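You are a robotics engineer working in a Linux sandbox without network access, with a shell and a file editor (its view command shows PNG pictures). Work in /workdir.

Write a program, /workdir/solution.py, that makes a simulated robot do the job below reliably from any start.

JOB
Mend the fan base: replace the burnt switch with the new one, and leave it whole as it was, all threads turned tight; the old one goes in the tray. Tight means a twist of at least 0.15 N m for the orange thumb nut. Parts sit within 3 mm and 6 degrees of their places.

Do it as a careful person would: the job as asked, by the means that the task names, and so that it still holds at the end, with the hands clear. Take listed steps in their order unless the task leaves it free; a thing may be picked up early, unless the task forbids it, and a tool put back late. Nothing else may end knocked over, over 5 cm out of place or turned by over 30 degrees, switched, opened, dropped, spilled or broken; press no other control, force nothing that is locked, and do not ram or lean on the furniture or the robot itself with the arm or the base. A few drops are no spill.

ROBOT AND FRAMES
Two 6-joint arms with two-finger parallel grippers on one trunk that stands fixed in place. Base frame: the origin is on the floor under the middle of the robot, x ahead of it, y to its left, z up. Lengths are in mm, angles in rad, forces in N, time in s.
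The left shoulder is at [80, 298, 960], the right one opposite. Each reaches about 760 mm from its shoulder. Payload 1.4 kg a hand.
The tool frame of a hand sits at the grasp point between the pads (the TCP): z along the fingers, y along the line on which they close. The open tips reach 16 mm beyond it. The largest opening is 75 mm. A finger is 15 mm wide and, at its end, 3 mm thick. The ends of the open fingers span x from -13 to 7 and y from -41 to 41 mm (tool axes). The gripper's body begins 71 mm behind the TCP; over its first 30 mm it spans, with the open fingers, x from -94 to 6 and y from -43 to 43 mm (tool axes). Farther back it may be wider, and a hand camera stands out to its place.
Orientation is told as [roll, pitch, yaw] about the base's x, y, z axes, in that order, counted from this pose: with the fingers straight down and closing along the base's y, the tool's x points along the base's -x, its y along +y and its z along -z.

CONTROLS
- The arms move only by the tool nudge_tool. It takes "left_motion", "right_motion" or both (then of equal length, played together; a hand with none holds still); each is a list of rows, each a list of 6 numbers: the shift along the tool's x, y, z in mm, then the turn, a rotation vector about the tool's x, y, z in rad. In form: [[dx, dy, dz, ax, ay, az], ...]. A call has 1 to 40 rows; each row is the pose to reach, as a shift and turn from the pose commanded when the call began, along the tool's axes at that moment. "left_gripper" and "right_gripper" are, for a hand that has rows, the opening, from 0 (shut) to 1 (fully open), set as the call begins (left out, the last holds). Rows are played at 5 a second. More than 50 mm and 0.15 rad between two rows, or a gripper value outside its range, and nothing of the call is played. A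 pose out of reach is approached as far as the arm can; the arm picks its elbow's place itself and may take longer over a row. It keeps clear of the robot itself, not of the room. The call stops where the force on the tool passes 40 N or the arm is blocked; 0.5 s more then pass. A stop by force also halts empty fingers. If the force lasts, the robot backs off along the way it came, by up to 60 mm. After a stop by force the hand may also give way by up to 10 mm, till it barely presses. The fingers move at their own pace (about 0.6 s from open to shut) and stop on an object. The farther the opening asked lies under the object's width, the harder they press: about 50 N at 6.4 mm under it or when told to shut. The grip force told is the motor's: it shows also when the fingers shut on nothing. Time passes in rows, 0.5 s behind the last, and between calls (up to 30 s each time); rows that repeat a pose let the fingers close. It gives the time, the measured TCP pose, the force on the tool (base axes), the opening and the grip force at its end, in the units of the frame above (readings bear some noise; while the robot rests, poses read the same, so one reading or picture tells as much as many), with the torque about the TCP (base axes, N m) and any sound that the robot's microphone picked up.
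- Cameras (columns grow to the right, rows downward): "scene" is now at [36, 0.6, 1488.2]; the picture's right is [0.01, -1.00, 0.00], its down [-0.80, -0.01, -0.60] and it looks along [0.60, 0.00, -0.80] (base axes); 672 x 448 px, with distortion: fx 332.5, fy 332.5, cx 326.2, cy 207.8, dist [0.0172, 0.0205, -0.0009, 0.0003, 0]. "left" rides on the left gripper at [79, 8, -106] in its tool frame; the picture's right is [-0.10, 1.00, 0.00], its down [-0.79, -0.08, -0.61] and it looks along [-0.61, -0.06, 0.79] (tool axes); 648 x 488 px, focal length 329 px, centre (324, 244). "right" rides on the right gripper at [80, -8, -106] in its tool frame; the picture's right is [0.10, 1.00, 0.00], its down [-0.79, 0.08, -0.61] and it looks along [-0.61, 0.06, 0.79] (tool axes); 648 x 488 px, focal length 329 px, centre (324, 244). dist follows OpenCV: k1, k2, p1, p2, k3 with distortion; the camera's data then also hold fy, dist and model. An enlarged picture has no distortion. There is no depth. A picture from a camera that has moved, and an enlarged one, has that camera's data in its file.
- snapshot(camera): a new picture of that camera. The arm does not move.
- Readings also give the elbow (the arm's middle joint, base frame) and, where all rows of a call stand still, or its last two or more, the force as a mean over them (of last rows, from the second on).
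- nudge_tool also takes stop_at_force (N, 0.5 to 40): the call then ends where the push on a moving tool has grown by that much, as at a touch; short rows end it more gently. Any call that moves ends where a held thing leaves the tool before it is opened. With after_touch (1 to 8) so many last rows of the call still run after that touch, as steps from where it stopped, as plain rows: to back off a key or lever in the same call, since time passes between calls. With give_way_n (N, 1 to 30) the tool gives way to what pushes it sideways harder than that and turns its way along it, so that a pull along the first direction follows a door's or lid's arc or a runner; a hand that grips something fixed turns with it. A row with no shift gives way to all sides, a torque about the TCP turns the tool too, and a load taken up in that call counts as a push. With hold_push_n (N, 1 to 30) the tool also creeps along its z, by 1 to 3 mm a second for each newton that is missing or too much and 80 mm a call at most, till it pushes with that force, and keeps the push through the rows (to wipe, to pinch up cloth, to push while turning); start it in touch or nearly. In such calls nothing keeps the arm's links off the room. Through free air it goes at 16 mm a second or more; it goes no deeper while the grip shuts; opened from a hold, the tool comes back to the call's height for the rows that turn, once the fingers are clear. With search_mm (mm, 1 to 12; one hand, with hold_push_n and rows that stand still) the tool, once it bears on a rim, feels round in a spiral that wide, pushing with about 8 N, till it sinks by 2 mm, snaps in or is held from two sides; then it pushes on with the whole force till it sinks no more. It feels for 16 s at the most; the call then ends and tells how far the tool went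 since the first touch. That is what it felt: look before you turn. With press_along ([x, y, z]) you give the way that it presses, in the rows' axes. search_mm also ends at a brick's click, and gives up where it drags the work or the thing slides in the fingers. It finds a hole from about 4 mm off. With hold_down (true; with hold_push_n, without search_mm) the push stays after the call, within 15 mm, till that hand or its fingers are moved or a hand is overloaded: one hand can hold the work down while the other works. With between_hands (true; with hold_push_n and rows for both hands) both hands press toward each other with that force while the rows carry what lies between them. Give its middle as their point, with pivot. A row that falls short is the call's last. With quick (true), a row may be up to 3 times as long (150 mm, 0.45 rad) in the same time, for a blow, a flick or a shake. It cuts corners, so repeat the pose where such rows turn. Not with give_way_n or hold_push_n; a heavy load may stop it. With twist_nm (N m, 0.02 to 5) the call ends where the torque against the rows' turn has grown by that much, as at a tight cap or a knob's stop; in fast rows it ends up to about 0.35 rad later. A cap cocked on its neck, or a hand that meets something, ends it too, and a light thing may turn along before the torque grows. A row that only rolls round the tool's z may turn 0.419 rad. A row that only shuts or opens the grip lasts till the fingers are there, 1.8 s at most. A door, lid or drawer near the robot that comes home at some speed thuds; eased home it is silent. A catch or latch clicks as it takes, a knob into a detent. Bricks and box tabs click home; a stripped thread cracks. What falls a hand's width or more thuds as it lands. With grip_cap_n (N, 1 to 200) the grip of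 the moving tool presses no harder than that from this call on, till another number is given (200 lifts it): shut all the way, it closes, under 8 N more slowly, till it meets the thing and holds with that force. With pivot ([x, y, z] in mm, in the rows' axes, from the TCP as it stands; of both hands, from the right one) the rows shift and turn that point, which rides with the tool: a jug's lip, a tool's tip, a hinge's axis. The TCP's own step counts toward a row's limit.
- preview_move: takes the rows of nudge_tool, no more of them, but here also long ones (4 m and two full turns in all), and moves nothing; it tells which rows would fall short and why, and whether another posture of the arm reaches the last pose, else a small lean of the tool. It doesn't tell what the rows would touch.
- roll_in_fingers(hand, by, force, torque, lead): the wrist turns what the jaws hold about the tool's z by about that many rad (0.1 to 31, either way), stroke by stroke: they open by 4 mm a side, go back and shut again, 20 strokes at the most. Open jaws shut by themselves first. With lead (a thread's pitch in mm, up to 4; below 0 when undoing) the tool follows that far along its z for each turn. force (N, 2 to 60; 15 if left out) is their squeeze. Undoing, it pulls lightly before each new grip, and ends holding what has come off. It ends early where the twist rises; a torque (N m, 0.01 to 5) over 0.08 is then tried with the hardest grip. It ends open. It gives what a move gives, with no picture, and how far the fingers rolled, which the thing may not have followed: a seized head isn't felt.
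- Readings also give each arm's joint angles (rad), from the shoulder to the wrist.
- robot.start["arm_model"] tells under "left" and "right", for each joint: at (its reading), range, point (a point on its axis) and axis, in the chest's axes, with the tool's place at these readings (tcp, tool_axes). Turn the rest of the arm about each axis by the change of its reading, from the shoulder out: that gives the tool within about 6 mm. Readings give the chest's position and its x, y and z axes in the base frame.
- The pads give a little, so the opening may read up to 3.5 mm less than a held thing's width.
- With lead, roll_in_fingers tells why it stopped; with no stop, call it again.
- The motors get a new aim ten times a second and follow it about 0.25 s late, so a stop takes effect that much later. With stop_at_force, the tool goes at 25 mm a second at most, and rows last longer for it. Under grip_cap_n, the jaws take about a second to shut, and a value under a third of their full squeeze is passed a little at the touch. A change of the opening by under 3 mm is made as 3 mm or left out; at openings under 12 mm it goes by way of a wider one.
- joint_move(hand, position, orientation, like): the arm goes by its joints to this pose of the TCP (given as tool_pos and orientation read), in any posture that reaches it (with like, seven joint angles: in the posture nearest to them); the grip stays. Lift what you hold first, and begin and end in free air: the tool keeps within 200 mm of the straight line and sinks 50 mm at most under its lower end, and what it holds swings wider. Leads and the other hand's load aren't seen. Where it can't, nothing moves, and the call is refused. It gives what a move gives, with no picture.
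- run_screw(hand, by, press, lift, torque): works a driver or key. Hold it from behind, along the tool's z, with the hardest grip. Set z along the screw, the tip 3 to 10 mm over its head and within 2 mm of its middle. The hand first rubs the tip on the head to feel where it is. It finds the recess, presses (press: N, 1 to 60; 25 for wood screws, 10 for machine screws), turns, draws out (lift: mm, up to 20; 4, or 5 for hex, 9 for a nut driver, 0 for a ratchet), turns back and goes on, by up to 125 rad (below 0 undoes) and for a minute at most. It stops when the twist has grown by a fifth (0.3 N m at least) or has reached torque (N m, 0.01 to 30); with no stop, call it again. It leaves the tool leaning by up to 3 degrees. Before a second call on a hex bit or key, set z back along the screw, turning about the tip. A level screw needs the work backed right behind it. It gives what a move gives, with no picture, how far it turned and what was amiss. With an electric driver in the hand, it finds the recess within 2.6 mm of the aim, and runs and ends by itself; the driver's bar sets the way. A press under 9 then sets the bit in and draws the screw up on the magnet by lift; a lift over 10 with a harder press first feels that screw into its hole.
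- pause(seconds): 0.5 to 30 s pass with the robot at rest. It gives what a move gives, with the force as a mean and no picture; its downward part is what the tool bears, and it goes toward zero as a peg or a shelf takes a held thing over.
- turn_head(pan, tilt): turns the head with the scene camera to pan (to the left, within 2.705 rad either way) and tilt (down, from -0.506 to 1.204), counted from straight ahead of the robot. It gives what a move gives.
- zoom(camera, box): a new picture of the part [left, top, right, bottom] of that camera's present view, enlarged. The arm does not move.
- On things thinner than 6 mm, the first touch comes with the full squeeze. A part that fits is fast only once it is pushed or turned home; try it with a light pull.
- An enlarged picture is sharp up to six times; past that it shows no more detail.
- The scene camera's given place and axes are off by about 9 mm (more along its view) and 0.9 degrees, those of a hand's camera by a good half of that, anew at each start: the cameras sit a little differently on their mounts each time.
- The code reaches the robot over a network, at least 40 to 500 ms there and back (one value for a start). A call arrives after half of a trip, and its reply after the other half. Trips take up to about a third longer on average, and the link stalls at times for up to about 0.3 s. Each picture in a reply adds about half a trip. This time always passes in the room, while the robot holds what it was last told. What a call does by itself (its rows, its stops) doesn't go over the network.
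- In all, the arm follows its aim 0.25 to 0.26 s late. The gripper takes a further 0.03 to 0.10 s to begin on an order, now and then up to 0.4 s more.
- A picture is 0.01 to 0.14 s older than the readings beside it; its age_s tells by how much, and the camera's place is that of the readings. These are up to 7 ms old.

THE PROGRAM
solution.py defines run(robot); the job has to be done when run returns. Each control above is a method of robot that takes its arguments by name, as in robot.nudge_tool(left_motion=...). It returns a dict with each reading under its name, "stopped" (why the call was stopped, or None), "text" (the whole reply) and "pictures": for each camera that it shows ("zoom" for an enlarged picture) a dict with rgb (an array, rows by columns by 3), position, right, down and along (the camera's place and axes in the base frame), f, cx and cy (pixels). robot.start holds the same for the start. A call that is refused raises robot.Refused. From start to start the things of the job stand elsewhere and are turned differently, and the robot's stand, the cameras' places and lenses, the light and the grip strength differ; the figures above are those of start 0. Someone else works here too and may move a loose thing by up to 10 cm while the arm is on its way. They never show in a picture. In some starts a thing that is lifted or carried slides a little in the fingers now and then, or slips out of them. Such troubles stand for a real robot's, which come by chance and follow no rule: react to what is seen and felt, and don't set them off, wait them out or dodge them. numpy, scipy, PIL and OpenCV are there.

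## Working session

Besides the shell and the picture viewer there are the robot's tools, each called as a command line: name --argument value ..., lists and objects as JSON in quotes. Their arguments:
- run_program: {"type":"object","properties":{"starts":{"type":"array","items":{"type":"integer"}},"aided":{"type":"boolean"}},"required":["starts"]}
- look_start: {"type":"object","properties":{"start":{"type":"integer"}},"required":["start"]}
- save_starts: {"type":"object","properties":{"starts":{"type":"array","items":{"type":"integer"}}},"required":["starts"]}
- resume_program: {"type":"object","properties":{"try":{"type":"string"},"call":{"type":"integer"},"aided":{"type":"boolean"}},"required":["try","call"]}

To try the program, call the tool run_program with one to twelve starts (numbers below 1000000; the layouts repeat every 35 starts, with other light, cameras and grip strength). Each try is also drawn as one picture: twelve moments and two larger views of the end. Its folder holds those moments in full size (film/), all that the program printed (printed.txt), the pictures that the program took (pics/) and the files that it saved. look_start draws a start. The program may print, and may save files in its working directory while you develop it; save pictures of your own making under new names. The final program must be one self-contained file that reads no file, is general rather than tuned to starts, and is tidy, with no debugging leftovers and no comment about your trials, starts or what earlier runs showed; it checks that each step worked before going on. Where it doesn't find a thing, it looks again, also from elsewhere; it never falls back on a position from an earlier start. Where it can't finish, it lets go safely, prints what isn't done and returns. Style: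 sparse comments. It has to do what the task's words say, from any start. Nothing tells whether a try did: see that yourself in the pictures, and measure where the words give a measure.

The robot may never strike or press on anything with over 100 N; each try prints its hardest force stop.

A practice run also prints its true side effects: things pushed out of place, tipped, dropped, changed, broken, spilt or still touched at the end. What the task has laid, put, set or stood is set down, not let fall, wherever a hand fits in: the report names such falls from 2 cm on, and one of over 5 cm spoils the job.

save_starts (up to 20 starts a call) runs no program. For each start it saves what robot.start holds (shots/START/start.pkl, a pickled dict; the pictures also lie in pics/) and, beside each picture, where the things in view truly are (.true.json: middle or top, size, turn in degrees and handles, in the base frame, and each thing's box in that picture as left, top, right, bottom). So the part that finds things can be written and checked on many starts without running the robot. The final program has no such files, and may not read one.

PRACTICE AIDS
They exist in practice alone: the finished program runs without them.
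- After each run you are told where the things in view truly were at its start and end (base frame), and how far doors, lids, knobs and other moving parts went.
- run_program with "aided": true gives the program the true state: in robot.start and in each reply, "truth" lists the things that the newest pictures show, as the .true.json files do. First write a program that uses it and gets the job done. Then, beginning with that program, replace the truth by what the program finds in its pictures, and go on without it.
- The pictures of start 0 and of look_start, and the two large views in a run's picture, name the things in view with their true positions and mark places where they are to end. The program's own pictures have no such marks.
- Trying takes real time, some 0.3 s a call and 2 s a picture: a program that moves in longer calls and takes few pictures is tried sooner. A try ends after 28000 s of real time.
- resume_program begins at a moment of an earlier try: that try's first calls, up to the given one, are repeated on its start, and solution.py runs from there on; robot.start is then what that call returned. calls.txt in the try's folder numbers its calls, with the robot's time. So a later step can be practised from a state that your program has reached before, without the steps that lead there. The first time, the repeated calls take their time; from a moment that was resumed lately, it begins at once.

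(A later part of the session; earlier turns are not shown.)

```bash
cd /workdir; cat src/h_plan.py src/d_body.py
```

```text
# ---------------------------------------------------------------- planning

ALL_ROUND = grid_moves(turns=np.arange(24) * 15 * DEG)
STOPOVER, BLIND = 2.5, 1.5
# For tight spots: the cost of a grip that is off the middle, shallower, rolled, begun with less opening, or askew.
GRIP_CHANGES = [(abs(x) + 0.4 * z + abs(roll) / 0.1 + narrower / 6 + abs(askew) / 0.1, x,
                 shift(z=12 - z) @ pose(rz(askew) @ rx(roll)) @ shift(z=-12), narrower, askew)
                for (narrower, askew), x, z, roll in itertools.product([(0, 0), (6, 0), (0, 0.35), (0, -0.35)],
                                                                       (0, 1, -1, 2, -2), (0, 2.5), (0, 0.14, -0.14))]


def guard_cost(readings, skin):
    """The robot keeps its hands off its own shelf, going by its readings."""
    cost, near = np.zeros(len(readings)), readings[:, 0, 3] < SHELF.corners[:, 0].max() + 150
    P = skin @ readings[near, :3, :3].transpose(0, 2, 1) + readings[near, None, :3, 3]
    apart = (np.abs(P - SHELF.middle) - np.ptp(SHELF.corners, axis=0) / 2).max(2).min(1)
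    cost[near] = np.where(apart < 3, np.inf, 5 * np.exp(-np.maximum(apart, 0) / 8))
    return cost


def ease(arm, terrain, tools, width, lift):
    """The cost of each tool pose; infinite where the arm cannot come down to it from lift above."""
    cost = np.full(len(tools), np.inf)
    high = raised(tools, lift)
    spare = np.minimum(arm.spare(tools), np.maximum(arm.spare(high), arm.spare(leaned(arm.hand, high, 3 * DEG))))
    k = np.flatnonzero(spare > 0)
    if len(k) == 0:
        return cost
    skin, q = hand_skin(arm.hand, width), arm.joints_for(tools[k])
    tips, body = skin[skin[:, 2] > -12], skin[skin[:, 2] <= -12]
    readings, (_, hinge, wrist) = arm_points(arm.hand, q)
    cost[k] = np.exp(-spare[k] / 0.09) + 1.5 * np.exp((Q_LOW[2] - q[:, 2]) / 0.1) + guard_cost(readings, skin)
    cost[k[np.minimum(terrain.above(wrist, 44), terrain.above(hinge, 44)) < 48]] = np.inf
    for points, margin, least, price in ((tips, 2, 0.5, np.inf), (body, 0, 0, np.inf), (body, 2, 2, 3), (tips, 6, 0.5, 0.5)):
        k = np.flatnonzero(np.isfinite(cost))
        cost[k[terrain.gaps(tools[k], points, margin) < least]] += price
    for margin, weight in ((6, 1.), (14, 0.5)):
        cost[k] += weight * np.exp(-np.maximum(terrain.gaps(tools[k], body, margin), -4) / 7)
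    for T in arm.shunned:
        like = np.einsum('nij,ij->n', tools[:, :3, :3], T[:3, :3]) > 1 + 2 * np.cos(12 * DEG)
        cost += 1.5 * (like & (np.linalg.norm(tools[:, :3, 3] - T[:3, 3], axis=1) < 40))
    return cost


def leaning(tools):
    return np.arccos(np.clip(-tools[..., 2, 2], -1, 1))


def route(arm, terrain, goal, skin):
    """Tool poses that lead to the goal, as low as they can and clear of everything."""
    start = arm.pose
    first, last = arm.joints_for(start), arm.joints_for(goal)
    count = int(2 + max(gap(start, goal)[0] / 18, np.abs(last - first).max() / 0.09))
    t = np.linspace(0, 1, count)[:, None]
    swept = arm.pose_at(first + t * (last - first))
    line = start[:3, 3] + t * (goal[:3, 3] - start[:3, 3])
    aside = np.cross(UP, line[-1] - line[0])
    best = (np.inf, None)
    for places in [swept[:, :3, 3]] + [line + bulge * np.sin(np.pi * t) * aside for bulge in (0, .2, -.2, .4, -.4)]:
        path = swept.copy()
        path[:, :3, 3] = places
        for _ in range(2):
            lowest = path[:, 2, 3] + np.maximum(22 - terrain.gaps(path, skin, 20), 0)
            path[:, 2, 3] = np.minimum(np.maximum.accumulate(lowest), np.maximum.accumulate(lowest[::-1])[::-1])
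            q = np.clip(arm.joints_for(path, 0.4), Q_LOW - 0.05, Q_HIGH + 0.05)
            path = arm.pose_at(q)
        steps = np.linalg.norm(np.diff(np.r_[line[:1], path[:, :3, 3], line[-1:]], axis=0), axis=1)
        room = terrain.gaps(path, skin, 10).min()
        cost = steps.sum() + 3 * path[:, 2, 3].mean() + 40 * max(15 - room, 0) + 2 * (steps[0] + steps[-1])
        smooth = (np.abs(np.diff(q, axis=0)).max(1) < 0.25 + steps[1:-1] / 200).all()
        if room > 3 and smooth and cost < best[0]:
            best = (cost, path)
    if best[1] is None:
        arm.shunned.append(goal)
        raise Trouble(f'the {arm.hand} hand finds no free way')
    return list(best[1])


def vantage(room, arm, point, distance, but=()):
    """A tool pose from which the hand's camera looks at a point from about that far."""
    toward = np.arctan2(*(point - shoulder(arm.hand))[1::-1])
    tries, costs = [], []
    for turn, lean, far in itertools.product(span(1.5, 0.25), np.arange(-0.5, 0.7, 0.1), (1, 1.25, 1.5, 1.8, 2.2)):
        R = tool_axes(toward + turn, lean)
        tries.append(pose(R, point - R @ (arm.mount[:3, 3] + far * distance * unit([-0.4, 0, 0.92]))))
        costs.append(far + 0.1 * abs(turn) + 0.3 * abs(lean))
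    tries, terrain = np.array(tries), room.terrain()
    costs += ease(arm, terrain, tries, 75, 0) + 9 * (terrain.gaps(tries, hand_skin(arm.hand, 75), 20) < 25)
    solids = room.solids(but) + room.trunk()[:1]
    around, best = point + np.r_[[6 * UP], outline(10, 10, 0)], (None, np.inf)
    for k in np.argsort(costs)[:(costs < 9).sum()]:
        if costs[k] < best[1]:
            hidden = behind(solids, apply(tries[k], arm.mount[:3, 3]), around)
            cost = np.inf if hidden[0] else costs[k] + 2 * hidden.mean()
            best = min(best, (tries[k], cost), key=lambda pair: pair[1])
    return best


class Goal:
    """Poses at which a part may end, with their costs; suits tells which tool poses may leave it there."""

    def __init__(self, poses, costs=0., fine=False, suits=None):
        self.poses, self.costs, self.fine, self.suits = np.array(poses), np.zeros(len(poses)) + costs, fine, suits


def free_places(room, part, rests, wish, count):
    """Poses on the bare table, at the spots that cost least by their room and by wish, and those costs."""
    taken = room.solids([part]) + [s for other in room.parts if other is not part for s in other.reserved]
    room_left = ndimage.distance_transform_edt(room.bare & ~footprint(taken)) * CELL
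    spots = np.dstack(np.meshgrid(MAP_X[::8], MAP_Y[::8], [room.table], indexing='ij')).reshape(-1, 3)
    inner = np.ptp(part.shape.corners[:, :2], axis=0).min() / 2
    free = room_left[cells(spots)] - inner
    reach = np.min([np.abs(np.linalg.norm((spots - shoulder(hand))[:, :2], axis=1) - 370) for hand in SIDE], 0)
    brink = ndimage.distance_transform_edt(room.top)[cells(spots)] * CELL - min(inner, 30)
    costs = wish(spots) + np.exp(-free / 30) + 2.5 * np.exp(-brink / 35) + (reach / (220 if part.small else 110)) ** 2
    costs += sum(3 * (np.linalg.norm((spots - T[:3, 3])[:, :2], axis=1) < 50) for arm in room.arms for T in arm.shunned)
    costs[free < 12] = np.inf
    chosen = []
    for k in np.argsort(costs)[:np.isfinite(costs).sum()]:
        if len(chosen) < count and all(np.linalg.norm(spots[k] - spots[other]) > 40 for other in chosen):
            chosen.append(k)
    poses, prices = [], []
    for rest in rests:
        rest = shift(*-apply(rest, part.shape.middle)[:2]) @ rest
        for k, T in itertools.product(chosen, ALL_ROUND @ rest):
            T = shift(*spots[k]) @ T
            if room_left[cells(apply(T, part.skin))].min() > 8:
                poses.append(T)
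                prices.append(costs[k])
    return np.reshape(poses, (-1, 4, 4)), np.array(prices)


class Plan:
    """The cheapest way to get a part to its goal, putting it down in between for another grip or hand if need be."""

    def __init__(self, room, part, goal, but=()):
        self.room, self.arms, self.part, self.goal = room, room.arms, part, goal
        self.terrain = room.terrain([part, *but])
        self.usable = np.where(part.usable, 0, np.inf)
        self.held = (self.costs(goal.poses, goal.fine, goal.suits) + goal.costs[:, None, None]).min(0, initial=np.inf) + self.usable
        self.stops = None

    def add_stops(self):
        """Works out the cost of going on from each stopover, and lowers that of holding the part by each grip."""
        if self.stops is not None:
            return
        part, ends = self.part, (self.part.middle, self.goal.poses[self.goal.costs.argmin(), :3, 3])
        self.stops, prices = free_places(self.room, part, part.rests[:3], lambda P: sum(np.linalg.norm(P - e, axis=1) for e in ends) / 900, 36)
        self.slack = np.array([part.slack_at(T) for T in self.stops])
        take = self.costs(self.stops)
        rings = take.reshape(len(take), len(self.arms), -1, part.ring)
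        give = np.min([np.roll(rings, k, 3).reshape(take.shape) + self.tilting(k * part.step, 0)[:, None, None] for k in range(-2, 3)], 0)
        for _ in range(3):
            self.onward = STOPOVER + prices + (take + self.held).min((1, 2))
            self.held = np.minimum(self.held, (give + self.onward[:, None, None]).min(0, initial=np.inf) + self.usable)

    def tilting(self, angle, more):
        return np.where(abs(angle) <= self.slack + more, 0.4 * (angle / self.slack) ** 2, np.inf)

    def price(self, arm, tools, opening, fine, suits):
        """The cost of holding the part with the tool at each pose."""
        cost = np.full(len(tools), np.inf)
        k = (np.abs(tools[:, 2, 1]) < 0.45) & (tools[:, 2, 2] < -0.45)
        if suits is not None:
            k[k] = suits(arm, tools[k])
        cost[k] = ease(arm, self.terrain, tools[k], opening, self.part.lift if fine else 40)
        k = np.isfinite(cost) & (not fine)
        cost[k] += BLIND * (self.terrain.gaps(tools[k], SIGHT_LINE, 2) < 0)
        return cost + (3 if fine else 0.5) * leaning(tools) ** 2 + 3 * tools[:, 2, 1] ** 2

    def costs(self, poses, fine=False, suits=None, change=np.eye(4), narrower=0):
        """By pose, arm and grip."""
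        part = self.part
        costs = np.empty((len(poses), len(self.arms), len(part.grips)))
        for (a, arm), width in itertools.product(enumerate(self.arms), set(part.widths)):
            k = part.widths == width
            tools = (poses[:, None] @ (part.grips[k] @ change)).reshape(-1, 4, 4)
            costs[:, a, k] = self.price(arm, tools, part.opening(width) - narrower, fine, suits).reshape(len(poses), k.sum())
        return costs + (part.widths != part.widths[0]) * (3 if fine else 0.1)

    def grip(self):
        """The arm, the grip, its width and the opening with which to take the part from where it lies, if there are any."""
        part = self.part
        take = self.costs(part.pose[None], part.seated)[0]
        if not (take + self.held).min() < (take + self.usable).min() + self.held.min() + STOPOVER:
            self.add_stops()
        best = (np.inf, None)
        for penalty, aside, change, narrower, askew in GRIP_CHANGES[:1 if part.seated else None]:
            if penalty + self.held.min() < best[0] and (part.twins == 1 or not askew):
                along, change = (np.eye(4), shift(3 * aside) @ change) if part.small else (shift(y=12 * aside), change)
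                costs = self.costs((part.pose @ along)[None], part.seated, None, change, narrower)[0] + self.held + penalty
                a, g = np.unravel_index(costs.argmin(), costs.shape)
                if costs[a, g] < best[0]:
                    grip = along @ part.grips[g] @ change
                    width = np.ptp(part.shape.corners @ grip[:3, 1]) - 1 if askew else part.widths[g]
                    best = (costs[a, g], self.arms[a], grip, width, part.opening(part.widths[g]) - narrower)
        if best[1] is not None: trace('plan', self, *best)  # DEV
        return None if best[1] is None else best[1:]

    def drag(self):
        """For a part that lies too tightly to be gripped: the arm, the tool pose with the shut tips on it, and where to drag it."""
        part = self.part
        skin, body = apply(part.pose, part.skin), apply(part.pose, part.shape.solids[0].corners)
        ways = np.array([way for way in grid_moves(span(42, 7), span(42, 7))[:, :3, 3] if 10 < np.linalg.norm(way) < 45])
        passed = skin + np.linspace(0.2, 1, 5)[:, None, None, None] * ways[:, None] + 4 * UP
        costs = 60 * (self.terrain.above(passed, 0) < 0).mean(2).max(0) + 6 * (self.terrain.above(passed[-1], 14) < 0).mean(1)
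        take = self.costs(np.array([shift(*way) @ part.pose for way in ways])) + self.held
        costs += 0.5 * np.minimum(take.min((1, 2)), 26) + np.linalg.norm(ways, axis=1) / 50
        top = np.r_[body.mean(0)[:2], body[:, 2].max()]
        leans = np.array([pose(ry(ahead) @ rx(aside) @ FINGERS_DOWN) for ahead in span(0.6, 0.06) for aside in span(0.75, 0.15)])
        spots = shift(*top - 2 * UP) @ grid_moves(span(5, 5), span(5, 5), turns=np.arange(24) * 15 * DEG)
        pressing = (spots[:, None] @ leans @ shift(-1, 0, -16)).reshape(-1, 4, 4)
        awkward = leaning(pressing) ** 2 + np.repeat(np.linalg.norm(spots[:, :2, 3] - top[:2], axis=1) / 2, len(leans))
        best = (np.inf, None)
        for arm in self.arms:
            first = np.concatenate([ease(arm, self.terrain, tools, 0, 25) for tools in np.array_split(pressing, 18)]) + awkward
            few = np.argsort(first)[:min(60, np.isfinite(first).sum())]
            for k in np.argsort(costs)[:40 * (len(few) > 0)]:
                eases = np.max([ease(arm, self.terrain, shift(*t * ways[k]) @ pressing[few], 0, 25) for t in (0, 0.5, 1)], 0) + awkward[few]
                tool = raised(pressing[few[eases.argmin()]], 2)
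                best = min(best, (costs[k] + eases.min(), arm, tool, ways[k]), key=lambda choice: choice[0])
        if best[1] is None:
            raise Trouble(f'no hand can reach the {part.name}')
        return best[1:]

    def leaving(self, tools, fine=False, suits=None):
        """The cost of letting go at each tool pose; a part that has slid up in the fingers may end just short of the table."""
        arm, opening = self.part.arm, self.part.opening(self.part.width)
        costs = self.price(arm, tools, opening, fine, suits)
        return costs if fine else np.minimum(costs, self.price(arm, raised(tools, 4), opening, fine, suits) + 1.5)

    def place(self):
        """Where to put the part that a hand holds, and whether that is the goal."""
        part, goal = self.part, self.goal
        grip = inv(part.in_hand)
        ends = self.leaving(goal.poses @ grip, goal.fine, goal.suits) + (np.inf if goal.fine and part.slid else goal.costs)
        best = (ends.min(), goal.poses[ends.argmin()], True)
        if best[0] < self.held.min() + STOPOVER:
            return best[1:]
        self.add_stops()
        for angle in span(2 * part.step, part.step / 2):
            point = shift(*apply(part.in_hand, part.shape.middle))
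            tools = self.stops @ grip @ point @ pose(ry(angle)) @ inv(point)
            tools[:, 2, 3] -= self.terrain.gaps(tools @ part.in_hand, part.shape.corners, 0)
            costs = self.leaving(tools) + self.tilting(angle, 2 * DEG) + self.onward
            if costs.min(initial=np.inf) < best[0]:
                best = (costs.min(), tools[costs.argmin()] @ part.in_hand, False)
        if not np.isfinite(best[0]):
            raise Trouble(f'there is no place for the {part.name}')
        return best[1:]


def parking(room, part):
    """Places on the table for a part that is taken off the base."""
    def wish(P):
        crowd = sum(np.exp(-(np.linalg.norm(P - t.middle, axis=1) - part.shape.radius) / 70) for t in (room.new, room.tray) if t.pose is not None)
        return np.linalg.norm(P - part.home[:3, 3], axis=1) / 250 + 2 * crowd

    poses, costs = free_places(room, part, part.rests[:1], wish, 40)
    if len(poses) == 0:
        raise Trouble(f'there is no room for the {part.name}')
    return Goal(poses, costs)


def tray_floor(room, part):
    spots = room.tray.pose @ grid_moves((0, -22, 22), zs=[4])
    rests = [shift(*-apply(rest, part.shape.middle)[:2]) @ rest for rest in part.rests]
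    return Goal([S @ T @ rest for S in spots for T in ALL_ROUND for rest in rests], np.repeat([0, 0.5, 0.5], len(ALL_ROUND) * len(rests)))


def in_seat(room, part):
    return Goal([part.home], fine=True)


def stroke_for(room, nut):
    """The arm that turns a nut best, and the tool poses of its anticlockwise stroke."""
    terrain, step = room.terrain([nut]), 8 * DEG
    best = (np.inf, None, None)
    for arm, g in itertools.product(room.arms, range(-8, 7)):
        tools = nut.home @ grid_moves(turns=np.arange(90) * step) @ nut.grips[g % nut.ring]
        costs = ease(arm, terrain, tools, nut.opening(nut.widths[0]), 18) / 2 + 2 * leaning(tools) ** 2
        for i, n in itertools.product(range(45), range(5, 26)):
            cost = costs[i:i + n].max() + 2 / ((n - 1) * step)
            if cost < best[0]:
                best = (cost, arm, tools[i:i + n])
    if best[1] is None:
        raise Trouble(f'no hand can turn the {nut.name}')
    return best[1:]


def sweep(stroke):
    """The anticlockwise turns that a stroke makes."""
    return (len(stroke) - 1) * heading(stroke[1] @ inv(stroke[0])) / (2 * np.pi)


def about(nut, angles):
    """The motions that turn things about a nut's stud."""
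    return nut.home @ grid_moves(turns=angles) @ inv(nut.home)


def on_stud(room, nut):
    """The nut on its stud, held so that the hand can go on clockwise."""
    terrain = room.terrain([nut])

    def suits(arm, tools):
        return np.all([ease(arm, terrain, M @ tools, nut.opening(nut.widths[0]), 18) < 4 for M in about(nut, [-24 * DEG, -48 * DEG])], 0)

    return Goal(nut.home @ grid_moves(turns=np.arange(45) * 8 * DEG), suits=suits)


# ---------------------------------------------------------------- finding shapes in pictures

class Shape:
    """Convex pieces, each with its colour (None: its edges are not looked for), and marks on them.

    rim: the edges by which it is looked for on the table. rough: how far the true surface strays from the pieces."""

    def __init__(self, pieces, step, marks=None, rim=None, rough=0.1):
        self.pieces, self.marks, self.rim, self.rough = pieces, marks or Edges(), rim or marks, rough
        self.solids, self.colours = [s for s, _ in pieces], np.array([c or '' for _, c in pieces])
        self.corners = np.concatenate([s.corners for s in self.solids])
        self.middle = (self.corners.min(0) + self.corners.max(0)) / 2
        self.radius = np.linalg.norm(self.corners - self.middle, axis=1).max()
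        rows = []
        for k in np.flatnonzero(self.colours):
            hull = ConvexHull(self.solids[k].corners)
            normals = hull.equations[:, :3]
            for (i, j), other in np.ndenumerate(hull.neighbors):
                if other > i and normals[i] @ normals[other] < 0.999:
                    a, b = hull.points[np.sort(np.delete(hull.simplices[i], j))]
                    n = max(1, round(np.linalg.norm(b - a) / step))
                    rows += [np.r_[a + (b - a) * (m + 0.75) / (n + 0.5), unit(b - a), normals[i], normals[other], k] for m in range(n)]
        self.rows = np.reshape(rows, (-1, 13))

    def edges(self, eye):
        """The outlines, folds and marks that are seen from a point."""
        P, D, N1, N2, owner = np.split(self.rows, [3, 6, 9, 12], 1)
        sight = (eye - P) / np.linalg.norm(eye - P, axis=1, keepdims=True)
        a, b = (sight * N1).sum(1), (sight * N2).sum(1)
        rim = a * b < 0
        fold = (np.minimum(a, b) > 0.2) & ((N1 * N2).sum(1) < 0.6)
        P, D, out, colour, rim = (x[rim | fold] for x in (P, D, N1 + N2, self.colours[owner[:, 0].astype(int)], rim))
        plain = rim & (colour != 'grey')
        for s, c in self.pieces:
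            plain &= ~((colour == c) & np.isfinite(s.entry(eye, P + 0.7 * out - eye)))
        e = Edges().add(P, D, -out * plain[:, None], np.where(plain, colour, 'grey')).join(self.marks)
        return e.only(~np.any([s.hides(eye, e.P, -0.15) for s in self.solids], 0))

    def paint(self, T, rays):
        """The colour that each of the camera's rays meets, with the shape at T in the camera's frame."""
        depth = np.array([s.entry(inv(T)[:3, 3], rays @ T[:3, :3]) for s in self.solids])
        return np.where(np.isfinite(depth.min(0)), self.colours[depth.argmin(0)], '')


def track(view, shape, expected, spread, blockers=()):
    """Fits a shape that is expected at a pose, within the spread; all is in the camera's frame."""
    def edges(T):
        return shape.edges(inv(T)[:3, 3]).seen(view, T, placed(blockers, T @ inv(expected)))

    e = edges(expected)
    if len(e.P) < 12:
        return Fit(view, Edges(), expected, [], spread)
    root = np.linalg.cholesky(spread + 1e-10 * np.eye(6))
    J = edge_motion(view, e, expected, edge_normals(view, e, expected)) @ root
    sizes, modes = np.linalg.eigh(J.T @ J / len(J))
    sizes, modes = np.sqrt(np.maximum(sizes[2:], 1e-6)), root @ modes[:, 2:]
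    step = 1.5
    while np.prod(2 * np.floor(2.5 * sizes / step) + 1) > 5000:
        step *= 1.15
    grid = np.reshape(np.meshgrid(*[span(np.floor(2.5 * s / step), 1) * step / s for s in sizes]), (4, -1)).T
    tries = expected @ twists(grid @ modes.T)
    scores = score_poses(view, e.thinned(140), tries, round(max(1., 0.6 * step), 1)) * np.exp(-0.015 * (grid ** 2).sum(1))
    fine = max(np.clip(view.f / 600, 1, 1.6), 1.5 * shape.rough * view.f / apply(expected, shape.middle)[2])
    fits = []
    for _ in range(3):
        k = scores.argmax()
        rough = Fit(view, edges(tries[k]), tries[k], [2 * step + 3, 1.5 * step + 2, step + 2], 3 * spread, expected)
        fits.append(Fit(view, edges(rough.T), rough.T, np.array([4, 3, 2, 2]) * fine, 2 * spread, expected))
        scores[np.linalg.norm((grid - grid[k]) * sizes, axis=1) < 2.5 * step] = 0
        if fits[-1].share > 0.7:
            break
    return max(fits, key=lambda fit: fit.share * fit.count)


def window(view, shape, T, size, n):
    """A square grid of pixels round a shape, so many of its radii wide."""
    middle = apply(T, shape.middle)
    line = (np.arange(n) - (n - 1) / 2) * size * shape.radius * view.f / middle[2] / n
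    return (view.project(middle) + np.dstack(np.meshgrid(line, line))).astype(np.float32)


def tints_in(view, shape, uv, depth, blockers):
    """The picture's colours on a grid of pixels; 0 where something stands before that depth."""
    clear = view.shows(view.rays(uv).reshape(-1, 3) * depth, blockers).reshape(uv.shape[:2])
    blur = max(0.3, (uv[0, 1, 0] - uv[0, 0, 0]) / 2.5)
    return {c: cv2.remap(cv2.GaussianBlur(view.tint(c), (0, 0), blur), uv, None, cv2.INTER_LINEAR) * clear
            for c in set(shape.colours) & set(TINTS)}


def stencil(painted, colour):
    """Weights that favour the colour where it is painted, and its absence just outside and where grey is."""
    own = (painted == colour).astype(np.float32)
    around = cv2.dilate(own, np.ones((5, 5))) * (painted == '') + (painted == 'grey') * (colour == 'blue') * 2
    return (own - 0.5 * around) * (0.5 if colour == 'dark' else 1)


def likeness(view, shape, T, blockers=()):
    """From -1 to 1, how well the picture's colours agree with the shape at T."""
    uv = window(view, shape, T, 2.4, 40)
    painted = shape.paint(T, view.rays(uv))
    tints = tints_in(view, shape, uv, apply(T, shape.middle)[2] - 0.5 * shape.radius, blockers)
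    pairs = [(stencil(painted, c) * (t != 0), t) for c, t in tints.items()]
    return sum((w * t).sum() for w, t in pairs) / (sum(np.abs(w).sum() for w, _ in pairs) + 10)


def likely_poses(view, shape, tries, blockers, count):
    """Slides each of the poses, which share a middle, over the picture's colours, and gives the best few."""
    middle = apply(tries[0], shape.middle)
    uv = window(view, shape, tries[0], 4.8, 56)
    tints = tints_in(view, shape, uv, middle[2] - shape.radius, blockers)
    rays = view.rays(uv[14:42, 14:42])
    found = []
    for T in tries:
        painted = shape.paint(T, rays)
        scores = sum(cv2.matchTemplate(t.astype(np.float32), stencil(painted, c).astype(np.float32), cv2.TM_CCORR) for c, t in tints.items())
        _, score, _, at = cv2.minMaxLoc(scores)
        found.append((score, shift(*(np.array(at) - 14) * 4.8 * shape.radius / 56) @ T))
    best = []
    for _, T in sorted(found, key=lambda pair: -pair[0]):
        if len(best) < count and all(gap(T, other)[1] > 0.4 for other in best):
            best.append(T)
    return best
```

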